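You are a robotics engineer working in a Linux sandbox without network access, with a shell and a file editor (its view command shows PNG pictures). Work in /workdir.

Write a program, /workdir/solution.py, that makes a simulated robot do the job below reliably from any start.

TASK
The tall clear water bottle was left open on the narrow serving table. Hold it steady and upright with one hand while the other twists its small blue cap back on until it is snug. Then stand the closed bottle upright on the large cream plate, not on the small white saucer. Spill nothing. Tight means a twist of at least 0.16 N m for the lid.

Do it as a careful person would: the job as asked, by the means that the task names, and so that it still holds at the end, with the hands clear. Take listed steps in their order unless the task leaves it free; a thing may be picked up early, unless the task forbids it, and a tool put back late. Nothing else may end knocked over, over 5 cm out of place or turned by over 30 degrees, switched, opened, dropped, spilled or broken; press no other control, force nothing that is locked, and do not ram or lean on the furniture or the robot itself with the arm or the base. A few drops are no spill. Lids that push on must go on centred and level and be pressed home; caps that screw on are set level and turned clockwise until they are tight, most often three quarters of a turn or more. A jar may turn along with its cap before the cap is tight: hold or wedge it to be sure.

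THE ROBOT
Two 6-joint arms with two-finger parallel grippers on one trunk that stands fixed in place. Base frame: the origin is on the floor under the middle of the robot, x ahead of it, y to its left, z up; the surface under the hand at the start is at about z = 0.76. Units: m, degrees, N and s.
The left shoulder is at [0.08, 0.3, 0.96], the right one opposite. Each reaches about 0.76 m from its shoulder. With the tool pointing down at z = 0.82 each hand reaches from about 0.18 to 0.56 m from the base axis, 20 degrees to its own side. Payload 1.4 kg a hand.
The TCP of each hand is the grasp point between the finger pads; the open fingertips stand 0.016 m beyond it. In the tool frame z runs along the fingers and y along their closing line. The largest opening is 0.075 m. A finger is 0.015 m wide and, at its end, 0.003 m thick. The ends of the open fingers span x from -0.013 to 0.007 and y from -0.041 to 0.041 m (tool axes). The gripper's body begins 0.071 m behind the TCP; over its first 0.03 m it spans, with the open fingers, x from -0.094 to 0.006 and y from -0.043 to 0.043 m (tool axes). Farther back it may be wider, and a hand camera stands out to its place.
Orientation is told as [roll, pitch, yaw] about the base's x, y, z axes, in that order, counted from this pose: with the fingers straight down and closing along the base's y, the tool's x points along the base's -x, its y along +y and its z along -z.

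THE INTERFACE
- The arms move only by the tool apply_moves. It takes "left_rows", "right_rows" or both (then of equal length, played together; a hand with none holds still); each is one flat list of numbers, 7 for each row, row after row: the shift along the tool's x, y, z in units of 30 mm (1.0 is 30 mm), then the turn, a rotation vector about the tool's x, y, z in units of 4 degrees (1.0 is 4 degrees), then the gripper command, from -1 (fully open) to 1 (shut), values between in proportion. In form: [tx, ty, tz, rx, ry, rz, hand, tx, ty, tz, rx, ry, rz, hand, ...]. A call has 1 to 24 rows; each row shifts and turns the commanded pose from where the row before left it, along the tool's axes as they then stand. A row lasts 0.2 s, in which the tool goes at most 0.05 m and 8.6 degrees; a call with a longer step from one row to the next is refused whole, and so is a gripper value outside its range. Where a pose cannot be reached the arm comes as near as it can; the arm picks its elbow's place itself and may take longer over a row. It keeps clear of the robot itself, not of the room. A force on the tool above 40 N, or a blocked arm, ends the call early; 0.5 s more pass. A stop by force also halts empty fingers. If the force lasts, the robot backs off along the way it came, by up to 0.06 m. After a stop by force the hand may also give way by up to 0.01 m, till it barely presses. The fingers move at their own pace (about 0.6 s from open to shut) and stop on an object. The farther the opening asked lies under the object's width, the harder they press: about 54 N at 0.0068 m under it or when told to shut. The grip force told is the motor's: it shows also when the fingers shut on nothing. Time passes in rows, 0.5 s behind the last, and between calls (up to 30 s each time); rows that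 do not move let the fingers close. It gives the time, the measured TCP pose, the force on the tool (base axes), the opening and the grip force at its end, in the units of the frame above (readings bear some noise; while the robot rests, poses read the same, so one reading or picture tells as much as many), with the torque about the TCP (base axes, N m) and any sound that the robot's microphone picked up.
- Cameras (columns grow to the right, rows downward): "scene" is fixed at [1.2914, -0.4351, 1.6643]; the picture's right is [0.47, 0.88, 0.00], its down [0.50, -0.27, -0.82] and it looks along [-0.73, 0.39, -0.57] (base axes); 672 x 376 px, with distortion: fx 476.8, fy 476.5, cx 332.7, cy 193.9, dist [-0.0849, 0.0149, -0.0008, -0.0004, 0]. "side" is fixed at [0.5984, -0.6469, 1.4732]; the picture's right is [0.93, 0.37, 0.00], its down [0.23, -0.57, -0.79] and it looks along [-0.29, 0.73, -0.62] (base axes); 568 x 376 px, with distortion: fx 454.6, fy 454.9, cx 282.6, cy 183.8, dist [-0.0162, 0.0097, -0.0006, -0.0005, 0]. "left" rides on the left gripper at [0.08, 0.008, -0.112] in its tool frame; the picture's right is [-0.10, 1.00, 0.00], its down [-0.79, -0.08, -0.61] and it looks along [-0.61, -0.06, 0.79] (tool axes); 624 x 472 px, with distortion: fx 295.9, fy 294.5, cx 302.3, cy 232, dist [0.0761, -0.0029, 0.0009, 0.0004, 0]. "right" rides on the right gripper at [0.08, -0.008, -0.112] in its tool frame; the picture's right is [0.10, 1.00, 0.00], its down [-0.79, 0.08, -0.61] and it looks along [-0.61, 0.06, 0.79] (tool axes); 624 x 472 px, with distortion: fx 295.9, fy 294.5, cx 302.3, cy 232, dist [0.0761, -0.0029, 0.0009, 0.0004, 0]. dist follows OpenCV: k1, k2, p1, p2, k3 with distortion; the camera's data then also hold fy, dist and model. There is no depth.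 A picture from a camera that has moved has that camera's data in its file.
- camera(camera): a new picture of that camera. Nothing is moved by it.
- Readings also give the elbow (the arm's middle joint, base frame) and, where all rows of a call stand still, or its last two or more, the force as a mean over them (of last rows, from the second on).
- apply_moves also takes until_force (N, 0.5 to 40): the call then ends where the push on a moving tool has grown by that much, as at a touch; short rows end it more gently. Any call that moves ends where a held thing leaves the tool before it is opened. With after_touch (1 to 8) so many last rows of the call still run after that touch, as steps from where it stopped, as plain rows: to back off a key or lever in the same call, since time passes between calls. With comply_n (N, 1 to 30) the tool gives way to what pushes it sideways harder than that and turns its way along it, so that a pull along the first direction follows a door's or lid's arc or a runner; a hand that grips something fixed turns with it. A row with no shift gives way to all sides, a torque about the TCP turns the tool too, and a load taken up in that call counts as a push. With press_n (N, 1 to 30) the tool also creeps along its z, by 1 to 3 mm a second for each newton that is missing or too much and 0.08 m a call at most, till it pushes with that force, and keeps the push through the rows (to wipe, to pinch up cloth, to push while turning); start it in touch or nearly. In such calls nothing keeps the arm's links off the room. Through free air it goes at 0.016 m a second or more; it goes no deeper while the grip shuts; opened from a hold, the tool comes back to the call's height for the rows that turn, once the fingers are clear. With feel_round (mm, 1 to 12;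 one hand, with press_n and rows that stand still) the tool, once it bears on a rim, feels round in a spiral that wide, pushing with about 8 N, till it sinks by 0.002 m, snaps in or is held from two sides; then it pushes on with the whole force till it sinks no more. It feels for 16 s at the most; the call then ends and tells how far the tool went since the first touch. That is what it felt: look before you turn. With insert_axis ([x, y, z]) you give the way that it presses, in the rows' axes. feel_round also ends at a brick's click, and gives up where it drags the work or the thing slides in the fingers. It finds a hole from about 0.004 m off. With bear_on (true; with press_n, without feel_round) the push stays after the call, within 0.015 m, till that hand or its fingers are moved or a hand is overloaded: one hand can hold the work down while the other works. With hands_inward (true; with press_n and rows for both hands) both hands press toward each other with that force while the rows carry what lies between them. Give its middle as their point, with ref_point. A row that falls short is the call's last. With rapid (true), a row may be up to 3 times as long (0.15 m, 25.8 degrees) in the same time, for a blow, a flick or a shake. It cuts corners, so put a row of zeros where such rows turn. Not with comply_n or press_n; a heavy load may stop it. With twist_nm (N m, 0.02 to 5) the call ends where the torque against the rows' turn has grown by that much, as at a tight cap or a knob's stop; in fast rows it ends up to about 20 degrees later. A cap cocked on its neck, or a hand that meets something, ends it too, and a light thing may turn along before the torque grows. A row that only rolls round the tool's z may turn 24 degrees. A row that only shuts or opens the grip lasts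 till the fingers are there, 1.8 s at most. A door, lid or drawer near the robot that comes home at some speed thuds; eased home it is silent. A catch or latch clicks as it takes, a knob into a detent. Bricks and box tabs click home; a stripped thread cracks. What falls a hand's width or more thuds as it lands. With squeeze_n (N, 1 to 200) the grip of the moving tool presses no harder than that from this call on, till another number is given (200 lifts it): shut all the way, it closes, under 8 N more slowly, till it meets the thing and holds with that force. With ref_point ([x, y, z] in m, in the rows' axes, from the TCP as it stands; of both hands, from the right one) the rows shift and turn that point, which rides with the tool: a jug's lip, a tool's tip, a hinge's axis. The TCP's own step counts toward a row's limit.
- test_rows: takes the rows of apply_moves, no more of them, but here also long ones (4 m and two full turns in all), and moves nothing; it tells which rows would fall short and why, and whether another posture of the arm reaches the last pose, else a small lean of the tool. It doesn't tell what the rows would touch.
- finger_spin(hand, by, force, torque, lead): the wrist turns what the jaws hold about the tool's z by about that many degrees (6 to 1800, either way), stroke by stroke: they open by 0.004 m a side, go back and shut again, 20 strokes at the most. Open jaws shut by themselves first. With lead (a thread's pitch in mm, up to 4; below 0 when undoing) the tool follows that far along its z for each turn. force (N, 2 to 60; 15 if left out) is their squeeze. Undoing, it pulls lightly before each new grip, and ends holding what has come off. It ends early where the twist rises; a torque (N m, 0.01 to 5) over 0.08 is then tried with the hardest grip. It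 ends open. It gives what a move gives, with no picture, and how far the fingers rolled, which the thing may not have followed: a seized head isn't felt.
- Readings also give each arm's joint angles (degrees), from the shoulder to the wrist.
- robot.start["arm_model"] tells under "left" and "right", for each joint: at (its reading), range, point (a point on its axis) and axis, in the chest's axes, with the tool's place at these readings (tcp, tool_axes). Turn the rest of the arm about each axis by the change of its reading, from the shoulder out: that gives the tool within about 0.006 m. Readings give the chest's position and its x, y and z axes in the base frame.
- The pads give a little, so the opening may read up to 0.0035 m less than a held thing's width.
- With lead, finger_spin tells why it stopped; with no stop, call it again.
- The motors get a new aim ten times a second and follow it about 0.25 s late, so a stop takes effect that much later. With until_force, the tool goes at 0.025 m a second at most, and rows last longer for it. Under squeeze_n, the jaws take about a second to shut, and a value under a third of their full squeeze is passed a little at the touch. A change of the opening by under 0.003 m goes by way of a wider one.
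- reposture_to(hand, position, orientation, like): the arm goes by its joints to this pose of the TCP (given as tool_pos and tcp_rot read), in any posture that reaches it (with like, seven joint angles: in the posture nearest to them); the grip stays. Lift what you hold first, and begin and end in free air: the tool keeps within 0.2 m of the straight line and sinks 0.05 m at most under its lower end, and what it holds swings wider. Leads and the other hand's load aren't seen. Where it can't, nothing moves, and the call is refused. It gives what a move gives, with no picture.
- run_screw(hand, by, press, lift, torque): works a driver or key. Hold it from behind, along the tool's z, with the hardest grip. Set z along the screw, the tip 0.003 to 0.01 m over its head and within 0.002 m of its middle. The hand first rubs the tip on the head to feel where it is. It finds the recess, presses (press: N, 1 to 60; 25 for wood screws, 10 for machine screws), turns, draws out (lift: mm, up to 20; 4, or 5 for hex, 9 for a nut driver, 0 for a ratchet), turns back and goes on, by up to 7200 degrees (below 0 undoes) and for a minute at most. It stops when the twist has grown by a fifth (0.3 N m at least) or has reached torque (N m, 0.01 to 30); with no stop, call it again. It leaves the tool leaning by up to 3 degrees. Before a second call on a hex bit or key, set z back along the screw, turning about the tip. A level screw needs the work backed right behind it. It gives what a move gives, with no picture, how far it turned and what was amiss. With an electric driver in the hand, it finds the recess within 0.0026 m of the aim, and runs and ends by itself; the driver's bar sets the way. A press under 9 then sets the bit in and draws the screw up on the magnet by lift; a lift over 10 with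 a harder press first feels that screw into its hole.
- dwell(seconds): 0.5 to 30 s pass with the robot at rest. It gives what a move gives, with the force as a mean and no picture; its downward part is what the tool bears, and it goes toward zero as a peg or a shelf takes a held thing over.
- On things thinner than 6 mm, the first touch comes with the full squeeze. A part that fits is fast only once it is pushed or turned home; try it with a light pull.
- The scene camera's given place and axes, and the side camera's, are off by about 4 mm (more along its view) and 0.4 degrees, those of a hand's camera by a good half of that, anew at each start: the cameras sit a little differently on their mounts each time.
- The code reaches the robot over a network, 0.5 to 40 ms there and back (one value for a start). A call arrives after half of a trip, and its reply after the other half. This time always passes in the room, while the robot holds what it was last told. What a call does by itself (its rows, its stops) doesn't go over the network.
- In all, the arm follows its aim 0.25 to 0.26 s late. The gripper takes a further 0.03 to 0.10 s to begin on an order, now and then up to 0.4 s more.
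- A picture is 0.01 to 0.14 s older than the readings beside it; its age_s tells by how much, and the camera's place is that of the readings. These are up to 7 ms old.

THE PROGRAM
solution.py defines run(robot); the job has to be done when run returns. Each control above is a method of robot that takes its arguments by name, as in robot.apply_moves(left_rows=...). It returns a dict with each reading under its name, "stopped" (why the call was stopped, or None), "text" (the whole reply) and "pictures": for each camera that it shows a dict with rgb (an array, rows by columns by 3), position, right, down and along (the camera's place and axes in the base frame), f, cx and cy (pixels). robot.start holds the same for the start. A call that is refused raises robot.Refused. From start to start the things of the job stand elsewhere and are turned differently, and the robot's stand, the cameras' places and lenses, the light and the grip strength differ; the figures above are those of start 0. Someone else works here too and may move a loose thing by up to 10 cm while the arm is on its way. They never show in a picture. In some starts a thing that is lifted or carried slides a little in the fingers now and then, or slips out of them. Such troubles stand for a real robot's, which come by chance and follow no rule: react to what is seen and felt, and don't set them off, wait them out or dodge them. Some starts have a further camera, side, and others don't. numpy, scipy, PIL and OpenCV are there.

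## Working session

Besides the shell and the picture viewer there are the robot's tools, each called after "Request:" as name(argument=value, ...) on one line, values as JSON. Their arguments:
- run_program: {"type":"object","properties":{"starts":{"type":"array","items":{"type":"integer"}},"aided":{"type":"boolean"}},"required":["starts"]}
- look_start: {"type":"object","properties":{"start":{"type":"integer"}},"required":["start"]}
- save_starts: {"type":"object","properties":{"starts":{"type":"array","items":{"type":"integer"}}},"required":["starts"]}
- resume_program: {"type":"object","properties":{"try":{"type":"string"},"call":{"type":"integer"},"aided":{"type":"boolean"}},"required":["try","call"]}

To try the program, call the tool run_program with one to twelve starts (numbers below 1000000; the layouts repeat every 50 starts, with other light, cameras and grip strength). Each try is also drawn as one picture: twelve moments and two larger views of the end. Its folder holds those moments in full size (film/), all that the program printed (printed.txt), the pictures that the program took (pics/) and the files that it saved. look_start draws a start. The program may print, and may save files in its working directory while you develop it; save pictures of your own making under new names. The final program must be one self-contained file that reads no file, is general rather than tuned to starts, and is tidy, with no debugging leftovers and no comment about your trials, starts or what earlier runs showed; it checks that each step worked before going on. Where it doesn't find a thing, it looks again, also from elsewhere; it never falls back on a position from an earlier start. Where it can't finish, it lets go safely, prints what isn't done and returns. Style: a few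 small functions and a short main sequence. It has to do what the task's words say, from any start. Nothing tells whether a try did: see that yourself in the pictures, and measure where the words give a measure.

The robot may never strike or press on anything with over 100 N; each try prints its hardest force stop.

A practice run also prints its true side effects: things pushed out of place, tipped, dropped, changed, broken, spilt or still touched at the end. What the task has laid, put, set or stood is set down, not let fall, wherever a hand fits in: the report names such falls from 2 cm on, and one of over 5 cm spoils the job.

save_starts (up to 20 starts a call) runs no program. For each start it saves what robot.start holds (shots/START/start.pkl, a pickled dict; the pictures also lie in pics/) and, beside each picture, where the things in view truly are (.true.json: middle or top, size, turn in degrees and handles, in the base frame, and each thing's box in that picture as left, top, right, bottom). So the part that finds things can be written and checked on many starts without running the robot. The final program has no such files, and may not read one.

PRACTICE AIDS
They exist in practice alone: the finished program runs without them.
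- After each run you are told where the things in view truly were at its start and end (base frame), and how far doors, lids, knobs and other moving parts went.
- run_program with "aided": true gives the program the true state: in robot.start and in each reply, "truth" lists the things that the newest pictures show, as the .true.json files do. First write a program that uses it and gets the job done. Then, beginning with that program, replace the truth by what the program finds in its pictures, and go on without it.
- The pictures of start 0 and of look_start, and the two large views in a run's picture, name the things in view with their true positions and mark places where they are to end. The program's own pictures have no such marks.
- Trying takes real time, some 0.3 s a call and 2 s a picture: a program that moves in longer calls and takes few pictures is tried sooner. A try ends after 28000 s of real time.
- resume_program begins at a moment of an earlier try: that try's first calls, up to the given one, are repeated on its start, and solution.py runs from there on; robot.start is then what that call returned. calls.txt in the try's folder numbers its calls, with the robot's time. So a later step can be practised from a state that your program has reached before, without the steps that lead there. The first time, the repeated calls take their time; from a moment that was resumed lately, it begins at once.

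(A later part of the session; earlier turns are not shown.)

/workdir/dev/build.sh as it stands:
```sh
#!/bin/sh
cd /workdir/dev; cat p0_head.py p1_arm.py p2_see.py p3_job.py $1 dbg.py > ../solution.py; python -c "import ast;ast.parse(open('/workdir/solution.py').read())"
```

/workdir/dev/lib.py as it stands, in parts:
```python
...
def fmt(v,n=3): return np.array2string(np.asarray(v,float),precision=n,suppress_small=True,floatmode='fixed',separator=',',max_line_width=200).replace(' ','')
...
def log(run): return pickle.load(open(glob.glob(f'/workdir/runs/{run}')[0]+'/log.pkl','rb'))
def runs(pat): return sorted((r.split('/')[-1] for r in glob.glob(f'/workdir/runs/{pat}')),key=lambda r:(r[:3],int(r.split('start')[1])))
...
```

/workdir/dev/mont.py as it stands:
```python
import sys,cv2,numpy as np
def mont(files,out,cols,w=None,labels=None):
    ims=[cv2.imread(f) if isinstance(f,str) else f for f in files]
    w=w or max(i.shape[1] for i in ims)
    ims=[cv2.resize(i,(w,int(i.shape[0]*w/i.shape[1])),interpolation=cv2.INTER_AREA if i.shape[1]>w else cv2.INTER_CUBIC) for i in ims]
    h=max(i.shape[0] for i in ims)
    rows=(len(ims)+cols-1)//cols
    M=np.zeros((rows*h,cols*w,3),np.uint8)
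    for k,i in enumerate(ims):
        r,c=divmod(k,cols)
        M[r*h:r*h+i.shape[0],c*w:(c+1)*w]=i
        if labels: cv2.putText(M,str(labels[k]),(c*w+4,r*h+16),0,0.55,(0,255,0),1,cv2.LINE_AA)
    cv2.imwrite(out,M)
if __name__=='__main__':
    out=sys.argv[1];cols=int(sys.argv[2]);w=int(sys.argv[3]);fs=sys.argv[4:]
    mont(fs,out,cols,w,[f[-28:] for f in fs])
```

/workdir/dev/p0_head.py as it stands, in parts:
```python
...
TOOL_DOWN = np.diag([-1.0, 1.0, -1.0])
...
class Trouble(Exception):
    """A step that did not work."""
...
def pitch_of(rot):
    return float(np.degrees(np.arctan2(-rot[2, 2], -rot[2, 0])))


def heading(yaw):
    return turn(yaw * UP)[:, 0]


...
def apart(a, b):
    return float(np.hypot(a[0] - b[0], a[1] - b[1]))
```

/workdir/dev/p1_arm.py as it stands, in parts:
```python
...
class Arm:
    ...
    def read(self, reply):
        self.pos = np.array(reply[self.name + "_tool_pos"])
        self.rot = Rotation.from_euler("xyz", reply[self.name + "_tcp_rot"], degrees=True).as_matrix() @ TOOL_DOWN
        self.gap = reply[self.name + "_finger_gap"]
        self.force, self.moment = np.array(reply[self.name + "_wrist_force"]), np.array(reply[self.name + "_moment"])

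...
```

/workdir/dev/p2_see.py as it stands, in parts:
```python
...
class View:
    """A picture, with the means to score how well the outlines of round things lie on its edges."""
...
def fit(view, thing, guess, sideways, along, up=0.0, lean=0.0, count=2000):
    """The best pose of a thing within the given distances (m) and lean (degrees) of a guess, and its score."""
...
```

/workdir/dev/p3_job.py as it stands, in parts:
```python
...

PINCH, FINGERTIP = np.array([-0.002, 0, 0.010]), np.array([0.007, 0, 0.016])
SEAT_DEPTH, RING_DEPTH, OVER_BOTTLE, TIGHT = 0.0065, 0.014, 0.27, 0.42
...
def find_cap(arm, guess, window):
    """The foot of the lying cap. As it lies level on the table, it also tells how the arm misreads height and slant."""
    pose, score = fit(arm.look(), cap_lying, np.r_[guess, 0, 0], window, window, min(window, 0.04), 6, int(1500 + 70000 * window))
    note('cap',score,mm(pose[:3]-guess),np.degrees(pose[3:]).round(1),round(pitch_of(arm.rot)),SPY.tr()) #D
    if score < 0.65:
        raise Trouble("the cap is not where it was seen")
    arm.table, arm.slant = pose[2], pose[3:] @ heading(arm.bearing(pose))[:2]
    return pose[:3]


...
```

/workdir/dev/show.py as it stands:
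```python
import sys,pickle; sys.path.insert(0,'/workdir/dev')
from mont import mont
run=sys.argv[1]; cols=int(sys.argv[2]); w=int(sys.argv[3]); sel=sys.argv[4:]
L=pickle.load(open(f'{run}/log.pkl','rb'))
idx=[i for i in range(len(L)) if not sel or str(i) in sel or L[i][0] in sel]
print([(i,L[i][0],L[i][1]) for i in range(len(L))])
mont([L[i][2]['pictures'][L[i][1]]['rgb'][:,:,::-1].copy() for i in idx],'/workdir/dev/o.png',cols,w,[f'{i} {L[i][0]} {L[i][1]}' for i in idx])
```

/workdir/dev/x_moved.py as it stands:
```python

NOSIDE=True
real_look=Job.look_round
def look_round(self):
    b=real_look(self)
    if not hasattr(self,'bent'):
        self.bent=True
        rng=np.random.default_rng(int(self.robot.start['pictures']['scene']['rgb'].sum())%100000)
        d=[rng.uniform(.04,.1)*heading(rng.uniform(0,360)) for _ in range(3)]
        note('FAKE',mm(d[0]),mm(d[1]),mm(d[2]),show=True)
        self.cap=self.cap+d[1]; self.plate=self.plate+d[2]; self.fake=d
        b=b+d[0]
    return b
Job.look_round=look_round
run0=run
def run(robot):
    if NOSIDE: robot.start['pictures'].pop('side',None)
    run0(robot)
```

```bash
cd /workdir/dev; grep -H " cap 0\.[0-6]" ../runs/06[0-4]*/notes.txt | cut -c1-130
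cat > t67.py <<'E'
from lib import *
# false scores of cap_lying in close looks, with the guess shifted off the cap
import random
rng=np.random.default_rng(1)
out=[]
for r in runs('064*')+runs('061*'):
    L=log(r)
    for i,(who,cam,rep) in enumerate(L):
        if who!='find_cap' : continue
        if r=='064_start424' and i>27: continue
        v=View(rep['pictures'][cam]); c=np.array(rep['T']['lid']['centre'])-[0,0,.006]
        t=fit(v,cap_lying,np.r_[c,0,0],.03,.03,.035,6,3000)
        row=[]
        for w,d in((.02,.06),(.04,.085)):
            fs=[]
            for k in range(2):
                g=t[0][:3]+d*heading(rng.uniform(0,360))*1.2
                p,s=fit(v,cap_lying,np.r_[g,0,0],w,w,w,6,int(1500+70000*w))
                if apart(p,t[0])>.02: fs.append(s)
            row.append(max(fs,default=0))
        out.append((r,i,t[1],*row))
        print(r,i,fmt([t[1],*row],2),flush=True)
o=np.array([x[2:] for x in out]);print(np.percentile(o,[0,5,50,90,95,100],axis=0).round(2))
E
timeout 500 python t67.py | tail -40
```

```text
../runs/061_start324/notes.txt:[60 p18] cap 0.67 [4,5,-1] [3.800,-5.500] 42 B[523,78,867]t0 C[669,-61,766]t0y-45
../runs/061_start324/notes.txt:[64 p19] cap 0.66 [1,4,0] [2.400,-5.500] 42 B[523,78,867]t0 C[669,-61,766]t0y-45
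../runs/061_start424/notes.txt:[56 p18] cap 0.69 [-11,-2,12] [0.500,4.000] 42 B[507,87,866]t0 C[669,-61,766]t0y-45
../runs/061_start424/notes.txt:[61 p19] cap 0.69 [2,2,-2] [1.800,-1.900] 42 B[507,87,866]t0 C[669,-61,766]t0y-45
../runs/062_start149/notes.txt:[94 p24] cap 0.17 [34,-6,40] [7.700,6.300] 50 B[522,-89,867]t0 C[630,-229,766]t0y-90
../runs/062_start149/notes.txt:[110 p30] cap 0.65 [-40,12,17] [-6.000,-2.800] 53 B[522,-89,867]t0 C[630,-229,766]t0y-90
../runs/062_start149/notes.txt:[117 p32] cap 0.33 [14,2,7] [6.800,-7.800] 54 B[522,-89,867]t0 C[630,-229,766]t0y-90
../runs/062_start149/notes.txt:[140 p40] cap 0.31 [16,1,7] [4.200,1.300] 54 B[522,-89,867]t0 C[630,-229,766]t0y-90
../runs/062_start149/notes.txt:[158 p46] cap 0.59 [-44,11,22] [-7.800,1.300] 52 B[523,-89,867]t0 C[630,-229,766]t0y-90
../runs/062_start199/notes.txt:[114 p31] cap 0.4 [-52,13,16] [0.500,2.500] 49 B[523,-87,868]t4 C[630,-229,766]t0y-90
../runs/062_start199/notes.txt:[130 p37] cap 0.48 [-16,29,-18] [7.800,7.800] 49 B[524,-88,868]t3 C[630,-229,766]t0y-90
../runs/062_start199/notes.txt:[146 p43] cap 0.4 [-53,14,18] [-5.000,0.200] 49 B[524,-88,868]t3 C[630,-229,766]t0y-90
../runs/062_start199/notes.txt:[162 p49] cap 0.4 [-53,14,18] [-5.800,-2.100] 49 B[524,-88,868]t3 C[630,-229,766]t0y-90
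../runs/062_start199/notes.txt:[178 p55] cap 0.48 [-16,27,-20] [7.800,7.700] 50 B[525,-88,867]t3 C[630,-229,766]t0y-90
../runs/062_start199/notes.txt:[194 p61] cap 0.45 [-50,14,15] [-7.800,7.700] 50 B[525,-88,867]t3 C[630,-229,766]t0y-90
../runs/062_start199/notes.txt:[210 p67] cap 0.46 [-51,16,16] [7.800,1.400] 50 B[525,-88,867]t3 C[630,-229,766]t0y-90
../runs/062_start199/notes.txt:[226 p73] cap 0.46 [-53,13,19] [-7.500,7.700] 50 B[525,-88,867]t3 C[630,-229,766]t0y-90
../runs/062_start199/notes.txt:[242 p79] cap 0.46 [-55,12,20] [-6.900,7.600] 50 B[525,-88,867]t2 C[630,-229,766]t0y-90
../runs/062_start199/notes.txt:[258 p85] cap 0.54 [-19,27,-16] [7.500,7.800] 50 B[525,-88,867]t2 C[630,-229,766]t0y-90
../runs/062_start199/notes.txt:[274 p91] cap 0.48 [-54,15,18] [5.500,-3.600] 50 B[525,-88,867]t2 C[630,-229,766]t0y-90
../runs/062_start199/notes.txt:[290 p97] cap 0.51 [-56,13,20] [1.500,-3.900] 50 B[526,-88,867]t2 C[630,-229,766]t0y-90
../runs/062_start199/notes.txt:[306 p103] cap 0.52 [-57,13,21] [1.300,-4.100] 50 B[526,-88,867]t2 C[630,-229,766]t0y-90
../runs/062_start199/notes.txt:[322 p109] cap 0.54 [-57,13,20] [-2.400,-5.300] 50 B[526,-88,867]t2 C[630,-229,766]t0y-90
../runs/062_start199/notes.txt:[338 p115] cap 0.54 [-58,13,21] [-3.400,-4.900] 50 B[526,-88,867]t1 C[630,-229,766]t0y-90
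../runs/062_start99/notes.txt:[110 p28] cap 0.35 [-32,20,-1] [7.600,-1.500] 49 B[529,-93,867]t0 C[630,-229,766]t0y-90
../runs/062_start99/notes.txt:[127 p35] cap 0.51 [-31,1,-42] [0.500,-0.000] 50 B[529,-94,867]t0 C[630,-229,766]t0y-90
../runs/062_start99/notes.txt:[144 p42] cap 0.41 [-31,3,-44] [1.300,-5.100] 50 B[529,-94,867]t0 C[630,-229,766]t0y-90
../runs/062_start99/notes.txt:[162 p48] cap 0.38 [-38,20,6] [7.800,5.500] 49 B[529,-94,867]t0 C[630,-229,766]t0y-90
../runs/062_start99/notes.txt:[178 p54] cap 0.35 [-35,21,1] [7.800,-7.100] 49 B[529,-94,867]t0 C[630,-229,766]t0y-90
../runs/062_start99/notes.txt:[194 p60] cap 0.38 [-43,18,9] [7.800,5.900] 49 B[529,-94,867]t0 C[630,-229,766]t0y-90
../runs/062_start99/notes.txt:[212 p66] cap 0.43 [-50,14,17] [2.300,-2.000] 49 B[529,-94,867]t0 C[630,-229,766]t0y-90
../runs/062_start99/notes.txt:[228 p72] cap 0.35 [-36,18,1] [7.700,-0.300] 49 B[529,-94,867]t0 C[630,-229,766]t0y-90
../runs/062_start99/notes.txt:[244 p78] cap 0.39 [-51,14,17] [-1.800,1.500] 49 B[529,-94,867]t0 C[630,-229,766]t0y-90
../runs/062_start99/notes.txt:[260 p84] cap 0.42 [-39,17,7] [7.800,-0.100] 49 B[529,-94,867]t0 C[630,-229,766]t0y-90
../runs/062_start99/notes.txt:[276 p90] cap 0.39 [-54,14,19] [-7.500,1.400] 49 B[529,-94,867]t0 C[630,-229,766]t0y-90
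../runs/062_start99/notes.txt:[292 p96] cap 0.47 [-53,15,19] [4.500,-1.200] 49 B[529,-94,867]t0 C[630,-229,766]t0y-90
../runs/062_start99/notes.txt:[308 p102] cap 0.43 [-38,18,5] [7.800,-0.100] 49 B[529,-94,867]t0 C[630,-229,766]t0y-90
../runs/062_start99/notes.txt:[324 p108] cap 0.45 [-52,14,17] [7.800,1.400] 49 B[529,-94,867]t0 C[630,-229,766]t0y-90
../runs/062_start99/notes.txt:[340 p114] cap 0.45 [-52,14,18] [7.800,-0.300] 49 B[529,-94,867]t0 C[630,-229,766]t0y-90
../runs/064_start424/notes.txt:[83 p26] cap 0.65 [1,2,-0] [2.400,-3.600] 42 B[517,80,867]t0 C[669,-61,766]t0y-45
../runs/064_start424/notes.txt:[110 p35] cap 0.64 [3,3,-2] [3.900,-5.000] 42 B[517,80,867]t0 C[669,-61,766]t0y-45
../runs/064_start424/notes.txt:[133 p43] cap 0.68 [-7,-2,7] [1.200,3.300] 42 B[517,80,867]t0 C[669,-61,766]t0y-45
../runs/064_start424/notes.txt:[138 p44] cap 0.65 [3,3,-1] [1.700,-0.800] 42 B[517,80,867]t0 C[669,-61,766]t0y-45
../runs/064_start424/notes.txt:[156 p51] cap 0.69 [3,1,7] [1.500,-0.100] 43 B[517,80,867]t0 C[669,-61,766]t0y-45
../runs/064_start424/notes.txt:[161 p52] cap 0.69 [-2,1,5] [3.200,-0.800] 42 B[517,80,867]t0 C[669,-61,766]t0y-45
../runs/064_start424/notes.txt:[165 p53] cap 0.64 [1,2,-0] [1.700,-2.200] 42 B[517,80,867]t0 C[669,-61,766]t0y-45
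../runs/064_start424/notes.txt:[188 p61] cap 0.69 [-5,-0,6] [3.000,-0.800] 42 B[518,79,867]t0 C[669,-61,766]t0y-45
../runs/064_start424/notes.txt:[193 p62] cap 0.68 [-4,-1,3] [0.800,3.500] 42 B[518,79,867]t0 C[669,-61,766]t0y-45
061_start149 37 [0.95,0.16,0.35]
061_start149 38 [0.96,0.73,0.32]
061_start324 16 [0.86,0.28,0.34]
061_start324 17 [0.72,0.47,0.68]
061_start324 18 [0.70,0.33,0.63]
061_start324 19 [0.66,0.48,0.69]
061_start403 27 [0.96,0.12,0.32]
061_start403 28 [0.93,0.30,0.45]
061_start403 29 [0.90,0.32,0.45]
061_start403 30 [0.89,0.22,0.37]
061_start424 16 [0.88,0.34,0.36]
061_start424 17 [0.73,0.37,0.71]
061_start424 18 [0.69,0.55,0.48]
061_start424 19 [0.69,0.41,0.53]
061_start449 32 [0.97,0.06,0.51]
061_start449 33 [0.96,0.11,0.71]
061_start449 34 [0.96,0.45,0.72]
061_start449 35 [0.95,0.24,0.72]
061_start463 23 [0.96,0.15,0.61]
061_start463 24 [0.95,0.51,0.46]
061_start463 25 [0.90,0.32,0.38]
061_start463 26 [0.89,0.61,0.46]
061_start478 47 [0.95,0.18,0.52]
061_start478 48 [0.86,0.21,0.32]
061_start478 49 [0.79,0.48,0.36]
061_start478 50 [0.77,0.34,0.35]
061_start499 21 [0.97,0.02,0.46]
061_start499 22 [0.96,0.52,0.31]
061_start499 23 [0.96,0.13,0.34]
061_start499 24 [0.96,0.15,0.40]
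061_start1101 17 [0.97,0.33,0.09]
061_start1101 18 [0.97,0.36,0.26]
061_start1101 19 [0.96,0.16,0.36]
061_start1101 20 [0.96,0.27,0.22]
[[0.66 0.01 0.05]
 [0.7  0.04 0.18]
 [0.95 0.26 0.4 ]
 [0.97 0.55 0.71]
 [0.97 0.62 0.74]
 [0.97 0.74 0.79]]
```

```bash
cd /workdir/dev; mkdir -p bak8; cp p0_head.py p1_arm.py p2_see.py p3_job.py bak8/; grep -n -B14 -A16 "TROUBLE the cap was not gripped again" ../runs/064_start463/notes.txt | cut -c1-170; cat t58.py
```

```text
60-[201 p52] neck_capped 0.85 [-0.6,-0.4,0.8]
61-[203 p52] stroke False 48.34 [0.15] 30.2 B[417,152,867]t2 C[417,149,972]t2y-168
62-[208 p53] neck_capped 0.86 [-0.6,-3.1,-0.3]
63-[213 p54] neck_capped 0.86 [-1.4,-1.2,0.9]
64-[218 p55] neck_capped 0.86 [-0.1,0.7,-0.3]
65-[220 p55] stroke False 48.82 [0.12] 30.5 B[417,152,867]t2 C[418,148,972]t2y144
66-[225 p56] neck_capped 0.84 [1.1,-0.4,0.3]
67-[230 p57] neck_capped 0.87 [-0.2,-0.4,-0.6]
68-[232 p57] stroke False 48.59 [0.09] 30.2 B[417,152,867]t2 C[419,148,971]t3y96
69-[237 p58] neck_capped 0.85 [1.5,2.2,-1.8]
70-[241 p59] neck_capped 0.86 [-0.6,-1.8,0.1]
71-[246 p60] neck_capped 0.86 [0.3,0.8,0.4]
72-[251 p61] neck_capped 0.86 [-0.3,-0.7,-0.6]
73-[256 p61] TEXT regrip ['stopped in row 1 (right hand): the held thing left the tool;']
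74:[256 p61] TROUBLE the cap was not gripped again B[420,159,867]t1 C[422,161,971]t1y111
75-[260 p61] ranges 42 [65.000,10.000] -54.53
76-[266 p62] neck_capped 0.9 [2.2,11.7,-3.5]
77-[269 p63] neck_capped 0.87 [1.7,0.1,1.8]
78-[272 p64] neck_capped 0.85 [-0.1,0.6,-0.5]
79-[280 p64] stroke True 49.71 [-0.09,0.37,0.32,0.34,0.38,0.31,0.47] 30.1 B[420,158,867]t2 C[422,156,971]t2y62
80-[287 p66] plate [-0,-4] [379,-437] B[420,158,867]t2 C[423,157,971]t2y62
81-[288 p66] carry 0 4.4 [9,3,7] lag [1,-6,11] 63.5 B[422,160,867]t2 C[425,161,971]t2y61
82-[289 p67] watch 0.63 44.1 0.0 true 46.7
83-[290 p67] TEXT bear ['stopped in row 6 (left hand): the held thing left the tool; ']
84-[290 p67] carry 0 3.91 [10,-1,20] lag [0,0,0] 28.9 B[407,167,868]t4 C[412,172,971]t4y62
85-[291 p67] SLID 103 28.5 B[404,168,867]t2 C[405,172,971]t2y60
86-[291 p67] TROUBLE the bottle slipped in the hand B[404,168,867]t2 C[405,172,971]t2y60
87-[299 p70] hover left [-1,10,0] B[403,164,866]t0 C[403,164,970]t0y59
88-[301 p71] first 0.8 [-9,18,3] [0.400,-4.900] B[403,164,866]t0 C[403,164,970]t0y59
89-[304 p72] close 0.8 [-12,15,5] [-0.700,-2.900] B[403,164,866]t0 C[403,164,970]t0y59
90-[309 p73] close 0.77 [-11,12,6] [-1.000,-2.100] B[403,164,866]t0 C[403,164,970]t0y59
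from lib import *
import sys
run=sys.argv[1]; a,b=int(sys.argv[2]),int(sys.argv[3])
C,S=pickle.load(open(f'/workdir/runs/{run}/calls.pkl','rb'))
aim=np.array(S['right_tool_pos']); R=Rotation.from_euler('xyz',S['right_tcp_rot'],degrees=True).as_matrix()@TOOL_DOWN
prev=np.array(S["right_tool_pos"])
for n,who,name,k,r in C:
    rows=np.array(k.get('right_rows',[])).reshape(-1,7)
    d=np.zeros(3)
    for row in rows:
        d=d+R@row[:3]*.03; R=R@turn(row[3:6]*4)
    if a<=n<=b:
        T={t['name']:t for t in r.get('truth') or []}
        print(n,who,len(rows),'cmd',fmt(d*1e3,1),'went',fmt((np.array(r['right_tool_pos'])-prev)*1e3,1),'pos',r['right_tool_pos'],'F',r['right_wrist_force'],'J',r['right_joint angles'],r['stopped'])
    prev=np.array(r['right_tool_pos'])
```

```bash
cd /workdir/dev; python t58.py 064_start463 231 258 | cut -c1-260; python - <<'E'
import pickle
C,S=pickle.load(open('/workdir/runs/064_start463/calls.pkl','rb'))
for n,who,name,k,r in C:
    if 245<=n<=258: print(n,who,r['right_finger_gap'],r['right_finger_force'],r['right_tcp_rot'],r['left_tool_pos'],r['left_tcp_rot'],r['left_wrist_force'],{x:y for x,y in k.items() if 'rows' not in x}, k.get('right_rows',[0])[-1])
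E
timeout 100 python show.py ../runs/064_start463 3 520 57 58 59 60 61 62 >/dev/null
```

```text
231 regrip 1 cmd [-0.0,-0.0,-0.0] went [-0.4,0.3,0.1] pos [0.4212, 0.1323, 0.983] F [-2.1, -1.1, 0.0] J [47.9, 33.2, 0.0, 71.3, 28.2, 80.1, -8.9] None
232 swing 8 cmd [-5.2,3.0,-2.0] went [-6.7,4.5,1.1] pos [0.4145, 0.1368, 0.9841] F [-7.5, -10.6, -0.2] J [57.8, 42.3, 0.0, 54.2, 45.7, 122.1, 33.9] None
233 stroke 1 cmd [-5.1,0.8,0.8] went [-1.1,0.7,0.5] pos [0.4134, 0.1375, 0.9846] F [2.7, 6.0, 3.6] J [57.9, 42.2, 0.0, 54.3, 45.7, 122.0, 33.7] None
234 stroke 1 cmd [-0.0,-0.0,-0.0] went [-0.1,-1.2,-2.4] pos [0.4133, 0.1363, 0.9822] F [1.0, 3.3, 0.7] J [57.9, 42.1, 0.0, 54.9, 45.4, 122.0, 33.6] None
235 regrip 2 cmd [2.4,1.2,7.9] went [1.1,1.7,13.7] pos [0.4144, 0.138, 0.9959] F [-3.6, -6.6, -2.7] J [57.8, 42.4, 0.0, 51.7, 47.6, 121.6, 33.7] None
236 swing 8 cmd [4.3,-5.7,-0.0] went [2.3,-5.5,-9.7] pos [0.4167, 0.1325, 0.9862] F [-5.8, -5.3, -4.0] J [48.4, 33.1, 0.0, 70.5, 29.7, 80.7, -8.1] None
238 regrip 3 cmd [1.5,2.2,-10.8] went [2.9,2.8,1.7] pos [0.4196, 0.1353, 0.9879] F [1.0, 1.4, 1.1] J [48.3, 33.1, 0.0, 70.7, 28.4, 80.7, -8.1] None
239 regrip 1 cmd [2.5,-0.6,-5.4] went [1.7,-0.4,-7.7] pos [0.4213, 0.1349, 0.9802] F [-5.0, -5.3, -1.7] J [48.2, 33.9, 0.0, 70.8, 28.2, 80.7, -8.7] None
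240 regrip 1 cmd [1.1,-0.3,0.8] went [1.8,-0.1,0.6] pos [0.4231, 0.1348, 0.9808] F [3.3, 3.7, 1.8] J [48.1, 33.9, 0.0, 70.9, 27.8, 80.7, -8.7] None
242 regrip 2 cmd [-4.1,-0.9,4.7] went [-1.1,-0.8,-1.3] pos [0.422, 0.134, 0.9795] F [6.0, 6.9, 1.4] J [48.1, 33.8, 0.0, 71.2, 27.8, 80.7, -8.7] None
243 regrip 1 cmd [0.1,-1.0,1.4] went [-0.2,-0.5,-0.6] pos [0.4218, 0.1335, 0.9789] F [2.2, 3.0, -0.3] J [48.1, 33.8, 0.0, 71.2, 28.0, 80.6, -8.7] None
244 regrip 1 cmd [0.2,-0.6,1.9] went [-1.1,-1.5,-1.2] pos [0.4207, 0.132, 0.9777] F [2.4, 3.3, -0.1] J [48.1, 33.4, 0.0, 72.1, 27.6, 80.6, -8.6] None
245 regrip 1 cmd [1.1,0.6,2.9] went [-0.8,-0.7,0.7] pos [0.4199, 0.1313, 0.9784] F [3.4, 4.8, 0.5] J [48.0, 33.3, 0.0, 72.0, 27.9, 80.6, -8.6] None
247 regrip 2 cmd [-1.1,1.8,-5.9] went [-0.2,0.9,1.5] pos [0.4197, 0.1322, 0.9799] F [-1.5, -2.2, -2.0] J [48.1, 33.4, 0.0, 71.6, 28.3, 80.6, -8.6] None
248 regrip 1 cmd [2.1,1.0,1.4] went [2.0,1.5,4.8] pos [0.4217, 0.1337, 0.9847] F [-0.2, 0.9, -0.1] J [48.1, 33.4, 0.0, 70.9, 28.3, 80.6, -8.6] None
249 regrip 1 cmd [0.5,-0.2,-2.4] went [0.5,-0.1,-0.2] pos [0.4222, 0.1336, 0.9845] F [-0.2, -0.8, 0.4] J [48.0, 33.4, 0.0, 70.9, 28.2, 80.6, -8.6] None
250 regrip 1 cmd [0.1,-0.1,-2.3] went [0.3,0.3,-0.5] pos [0.4225, 0.1339, 0.984] F [0.8, 2.0, 1.8] J [48.0, 33.4, 0.0, 71.2, 27.8, 80.6, -8.6] None
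252 regrip 1 cmd [-3.0,-1.5,2.6] went [-1.5,-1.2,-3.7] pos [0.421, 0.1327, 0.9803] F [0.4, 2.8, 1.2] J [48.0, 33.3, 0.0, 71.7, 27.7, 80.6, -8.6] None
253 regrip 1 cmd [0.9,0.1,0.6] went [0.0,0.0,0.1] pos [0.421, 0.1327, 0.9804] F [1.9, 3.2, 0.7] J [48.0, 33.3, 0.0, 71.8, 27.7, 80.6, -8.6] None
254 regrip 1 cmd [0.9,0.1,0.5] went [0.1,-0.2,-0.2] pos [0.4211, 0.1325, 0.9802] F [-1.2, -1.0, -2.0] J [48.0, 33.4, 0.0, 71.7, 27.8, 80.6, -8.6] None
255 regrip 1 cmd [0.8,0.3,0.7] went [0.0,-0.1,0.1] pos [0.4211, 0.1324, 0.9803] F [-1.5, -1.5, -2.3] J [48.0, 33.4, 0.0, 71.7, 27.8, 80.5, -8.6] None
256 regrip 1 cmd [-0.0,-0.0,-0.0] went [-3.1,1.2,7.0] pos [0.418, 0.1336, 0.9873] F [-0.3, -0.3, 0.3] J [48.1, 33.1, 0.0, 70.6, 29.1, 79.6, -8.6] stopped in row 1 (right hand): the held thing left the tool; the commanded pose is now the measured one
257 back_off 1 cmd [-0.0,-0.0,-0.0] went [0.3,-0.2,-0.1] pos [0.4183, 0.1334, 0.9872] F [0.1, 0.1, 0.2] J [48.0, 33.1, 0.0, 70.6, 29.1, 79.6, -8.6] None
258 park 3 cmd [-0.4,0.1,30.0] went [0.0,0.1,30.3] pos [0.4183, 0.1335, 1.0175] F [-4.4, -6.2, -4.2] J [48.0, 33.3, 0.0, 63.5, 35.7, 79.5, -8.6] None
245 regrip 0.052 0.1 [0.2, -47.5, 60.7] [0.4089, 0.1587, 0.8551] [8.8, -73.0, -62.8] [0.6, -0.7, 0.9] {} -0.4
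247 regrip 0.052 0.1 [0.1, -47.5, 60.8] [0.4089, 0.1587, 0.8551] [8.7, -73.0, -62.8] [0.5, -1.0, -0.2] {} -0.4
248 regrip 0.052 0.1 [-0.1, -48.2, 60.9] [0.4089, 0.1587, 0.8551] [8.7, -73.0, -62.8] [0.5, -0.2, -0.2] {} -0.4
249 regrip 0.052 0.2 [-0.1, -48.2, 60.9] [0.4088, 0.1588, 0.8551] [8.7, -73.0, -62.8] [0.7, -0.3, 0.5] {} -0.4
250 regrip 0.052 0.0 [-0.2, -48.4, 60.9] [0.4088, 0.1588, 0.8551] [8.7, -73.0, -62.8] [-0.5, -0.2, -0.5] {} -0.4
252 regrip 0.052 0.1 [0.0, -47.9, 60.8] [0.4088, 0.1588, 0.8551] [8.7, -73.0, -62.7] [0.4, -0.3, 0.8] {} -0.4
253 regrip 0.052 0.0 [0.0, -47.9, 60.8] [0.4088, 0.1588, 0.8551] [8.7, -73.0, -62.7] [0.2, -1.0, 0.2] {} -0.4
254 regrip 0.052 0.0 [0.0, -47.9, 60.8] [0.4088, 0.1588, 0.8551] [8.7, -73.0, -62.7] [-0.1, -0.8, -0.3] {} -0.4
255 regrip 0.052 0.0 [0.0, -47.9, 60.8] [0.4088, 0.1588, 0.8551] [8.7, -73.0, -62.7] [-0.4, -0.7, 0.3] {} -0.4
256 regrip 0.0 5.6 [1.0, -48.0, 60.7] [0.4106, 0.1632, 0.8548] [3.5, -73.0, -56.2] [-0.8, -0.6, 0.7] {'squeeze_n': 35} 1.0
257 back_off 0.0525 0.1 [1.1, -48.0, 60.7] [0.4106, 0.1632, 0.8548] [3.5, -73.0, -56.2] [0.6, -0.1, 0.3] {} -0.4
258 park 0.0525 0.0 [0.9, -48.4, 60.8] [0.4106, 0.1632, 0.8548] [3.6, -73.0, -56.3] [0.1, -0.3, 0.3] {} -0.4
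```

View /workdir/dev/o.png

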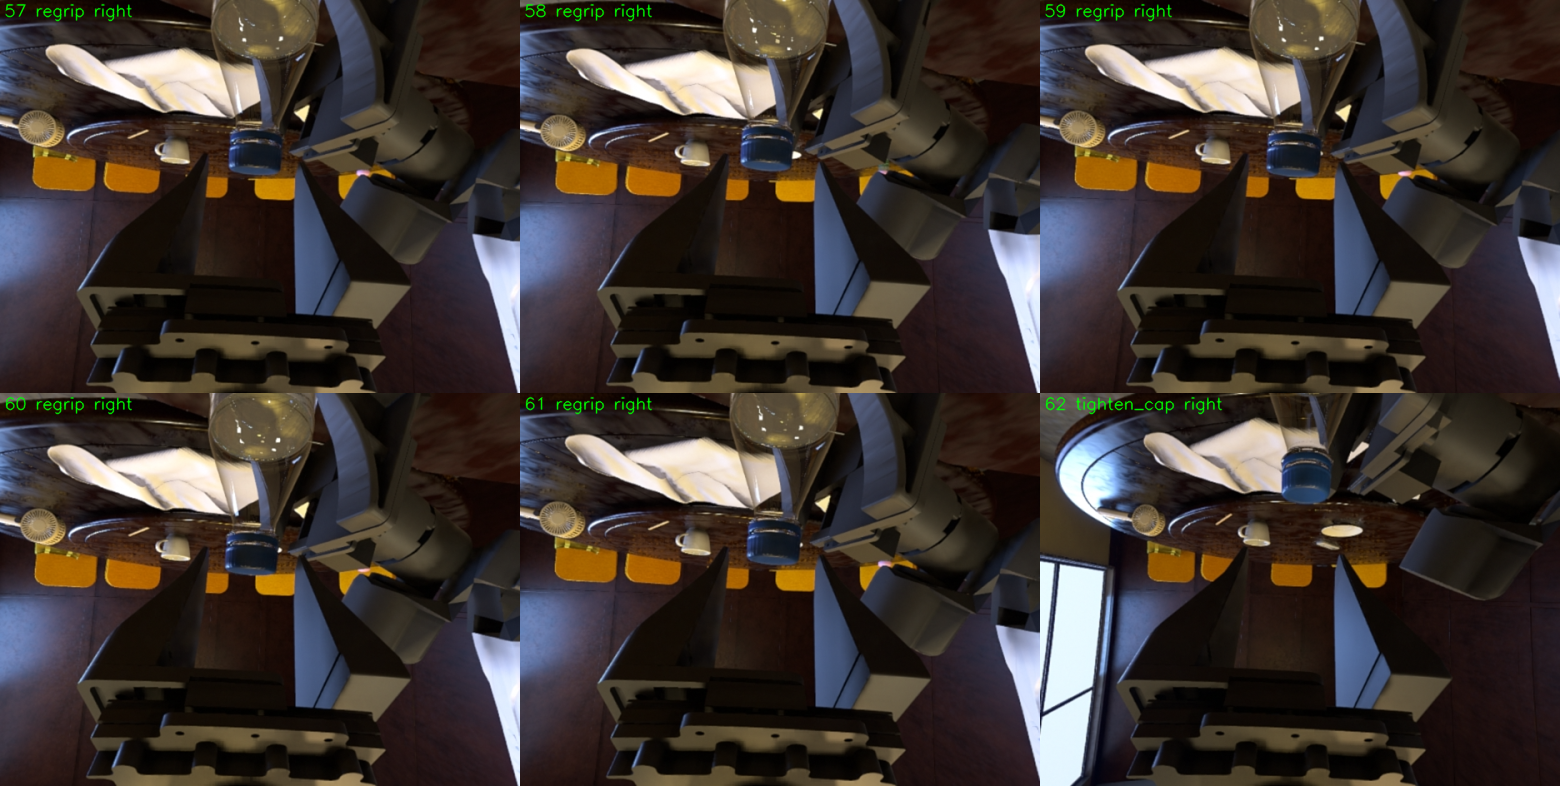

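```bash
cd /workdir/dev; grep -l "stroke" ../runs/0[4-6]*/notes.txt | wc -l; grep -h " stroke " ../runs/0[4-6]*/notes.txt | wc -l;  grep -H "not gripped again" ../runs/0[3-6]*/notes.txt | cut -c1-150; grep -h TROUBLE ../runs/0[5-6]*/notes.txt | sed 's/.*TROUBLE //; s/ B\[.*//' | sort | uniq -c | sort -rn; grep -h "in hand\|cap low\|cap grip\|ranges\|SEATED\|stroke" ../runs/064_start463/notes.txt | cut -c1-150
```

```text
133
660
../runs/064_start463/notes.txt:[256 p61] TROUBLE the cap was not gripped again B[420,159,867]t1 C[422,161,971]t1y111
     53 not everything was found on the table
     39 the cap is not where it was seen
     30 the bottle slipped in the hand
     21 the bottle was not gripped
     18 the cap is not seen on the mouth
     16 the bottle's neck is not where it should be
     15 the bottle has been moved
      4 the cap has been moved
      4 the bottle is out of reach
      3 the right hand did not get to its place
      2 the left hand did not get to its place
      1 the cap was not gripped again
      1 the cap was lowered and met nothing
      1 the cap did not go onto the neck
      1 stopped in row 5 (right hand): the held thing left the tool; the commanded pose is now the measured one
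      1 stopped in row 5 (right hand): the force on the tool passed its limit at 40 N (the readings are from after the stop); the commanded pose is now the measured one
[143 p41] cap low [0,1,3] B[417,156,867]t0 C[520,88,766]t0y-45
[144 p41] cap grip 30.8 B[417,156,867]t0 C[523,86,767]t0y-44
[149 p43] in hand 0.74 [0.0,0.2,1.9] B[417,156,867]t0 C[402,166,1006]t2y-31
[154 p44] in hand 0.71 [0.8,0.8,1.7] B[417,156,867]t0 C[417,157,1011]t1y-30
[159 p45] in hand 0.75 [1.6,2.1,1.0] B[417,156,867]t0 C[418,154,996]t1y-30
[178 p47] SEATED after 2 want [0.8,0.0] B[417,156,867]t0 C[418,156,973]t0y-30
[179 p48] ranges 42 [61.000,11.000] -54.53
[180 p48] stroke False 41.03 [0.14] 30.9 B[418,155,867]t1 C[419,155,973]t1y-71
[191 p50] stroke False 49.07 [0.11] 30.5 B[417,154,867]t1 C[418,151,972]t1y-120
[203 p52] stroke False 48.34 [0.15] 30.2 B[417,152,867]t2 C[417,149,972]t2y-168
[220 p55] stroke False 48.82 [0.12] 30.5 B[417,152,867]t2 C[418,148,972]t2y144
[232 p57] stroke False 48.59 [0.09] 30.2 B[417,152,867]t2 C[419,148,971]t3y96
[260 p61] ranges 42 [65.000,10.000] -54.53
[280 p64] stroke True 49.71 [-0.09,0.37,0.32,0.34,0.38,0.31,0.47] 30.1 B[420,158,867]t2 C[422,156,971]t2y62
```

```bash
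cd /workdir/dev; cat > t68.py <<'E'
from lib import *
ims=[];lab=[]
for r in runs('064*')+runs('061*'):
    L=log(r); C,S=pickle.load(open(f'/workdir/runs/{r}/calls.pkl','rb'))
    grips=[n for n,who,name,k,rep in C if who=='regrip' and 'squeeze_n' in k]
    rows=[(i,rep) for i,(who,cam,rep) in enumerate(L) if who=='regrip' and rep['n']+1 in grips]
    for i,rep in rows[:2]:
        R=Rotation.from_euler('xyz',rep['reply']['right_tcp_rot'],degrees=True).as_matrix()@TOOL_DOWN
        if pitch_of(R)>55: continue
        im=rep['pictures']['right']['rgb'][125:245,215:385,::-1]
        ims.append((255*(im/255)**.55).astype(np.uint8));lab.append(f'{r[:3]} {r[9:]} {i} p{pitch_of(R):.0f}')
mont(ims[:24],'/workdir/dev/o.png',6,320,lab)
E
timeout 300 python t68.py
```

```text
(no output)
```

View /workdir/dev/o.png

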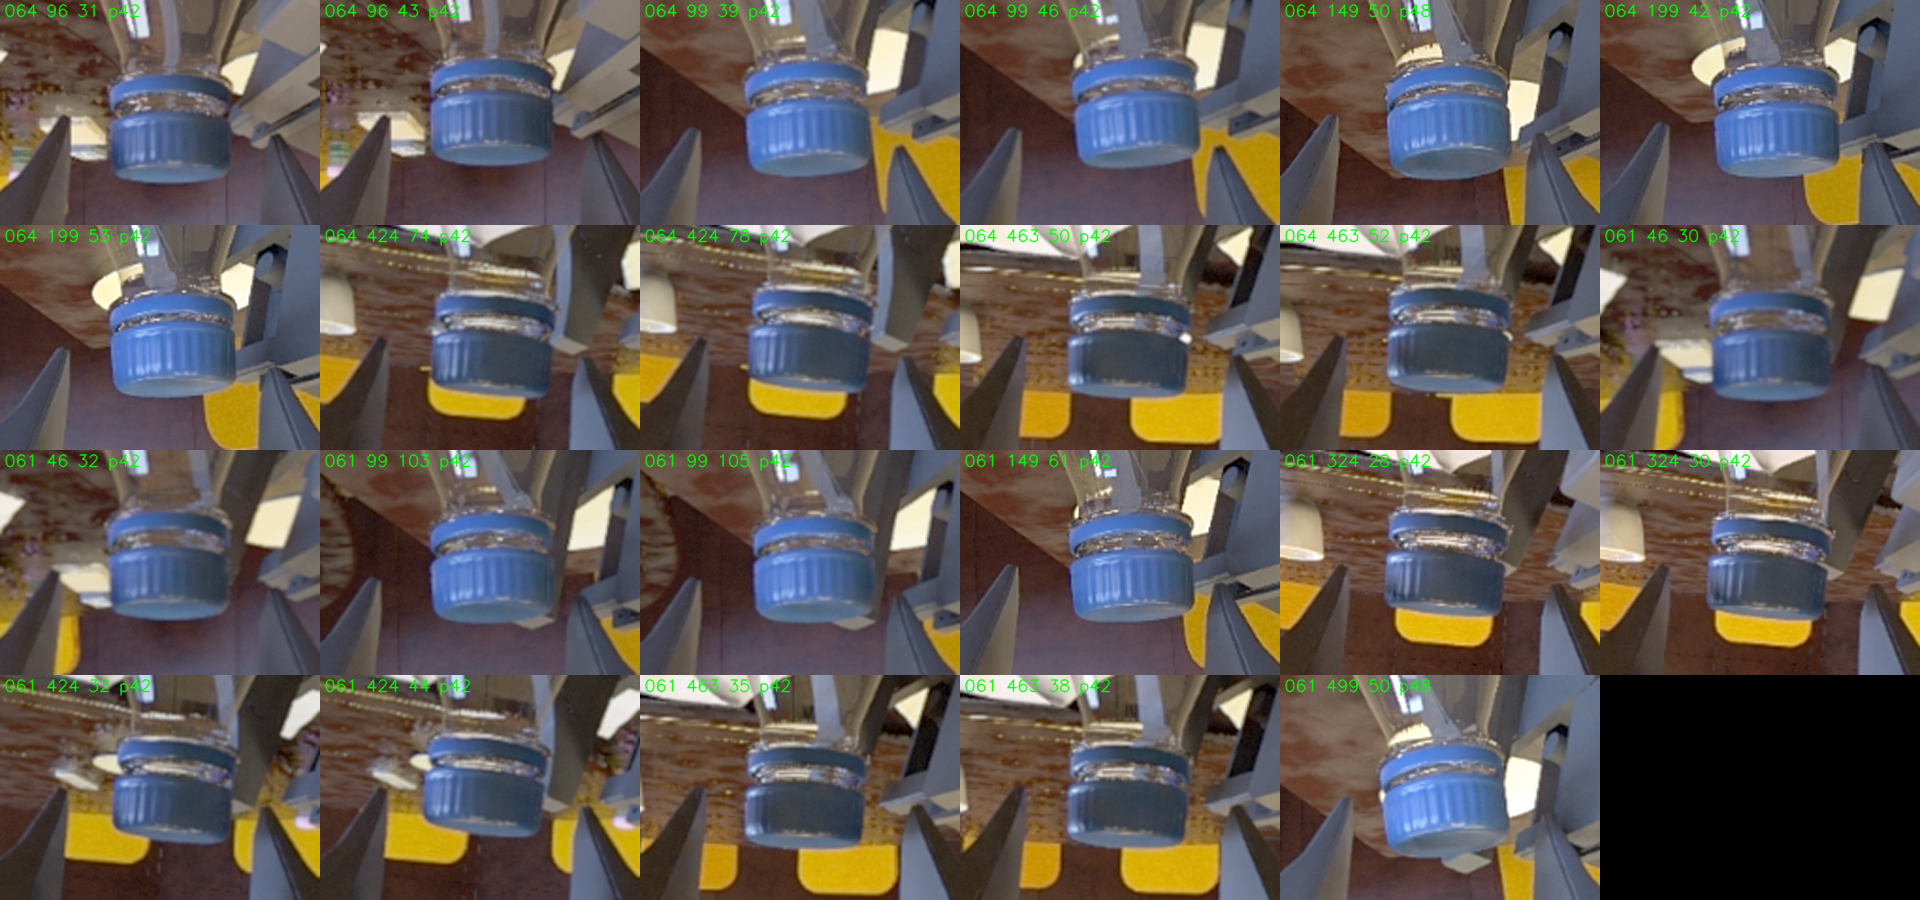

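```bash
cd /workdir/dev; python - <<'E'
s=open('p3_job.py').read()
s=s.replace('np.array([-0.002, 0, 0.010])','np.array([-0.002, 0, 0.008])')
s=s.replace('''    if score < 0.65:
        raise Trouble("the cap is not where it was seen")''','''    if score < 0.52 + 1.6 * window:
        raise Trouble("the cap is not where it was seen")''')
open('p3_job.py','w').write(s)
E
./build.sh x_moved.py
```

```text
(no output)
```

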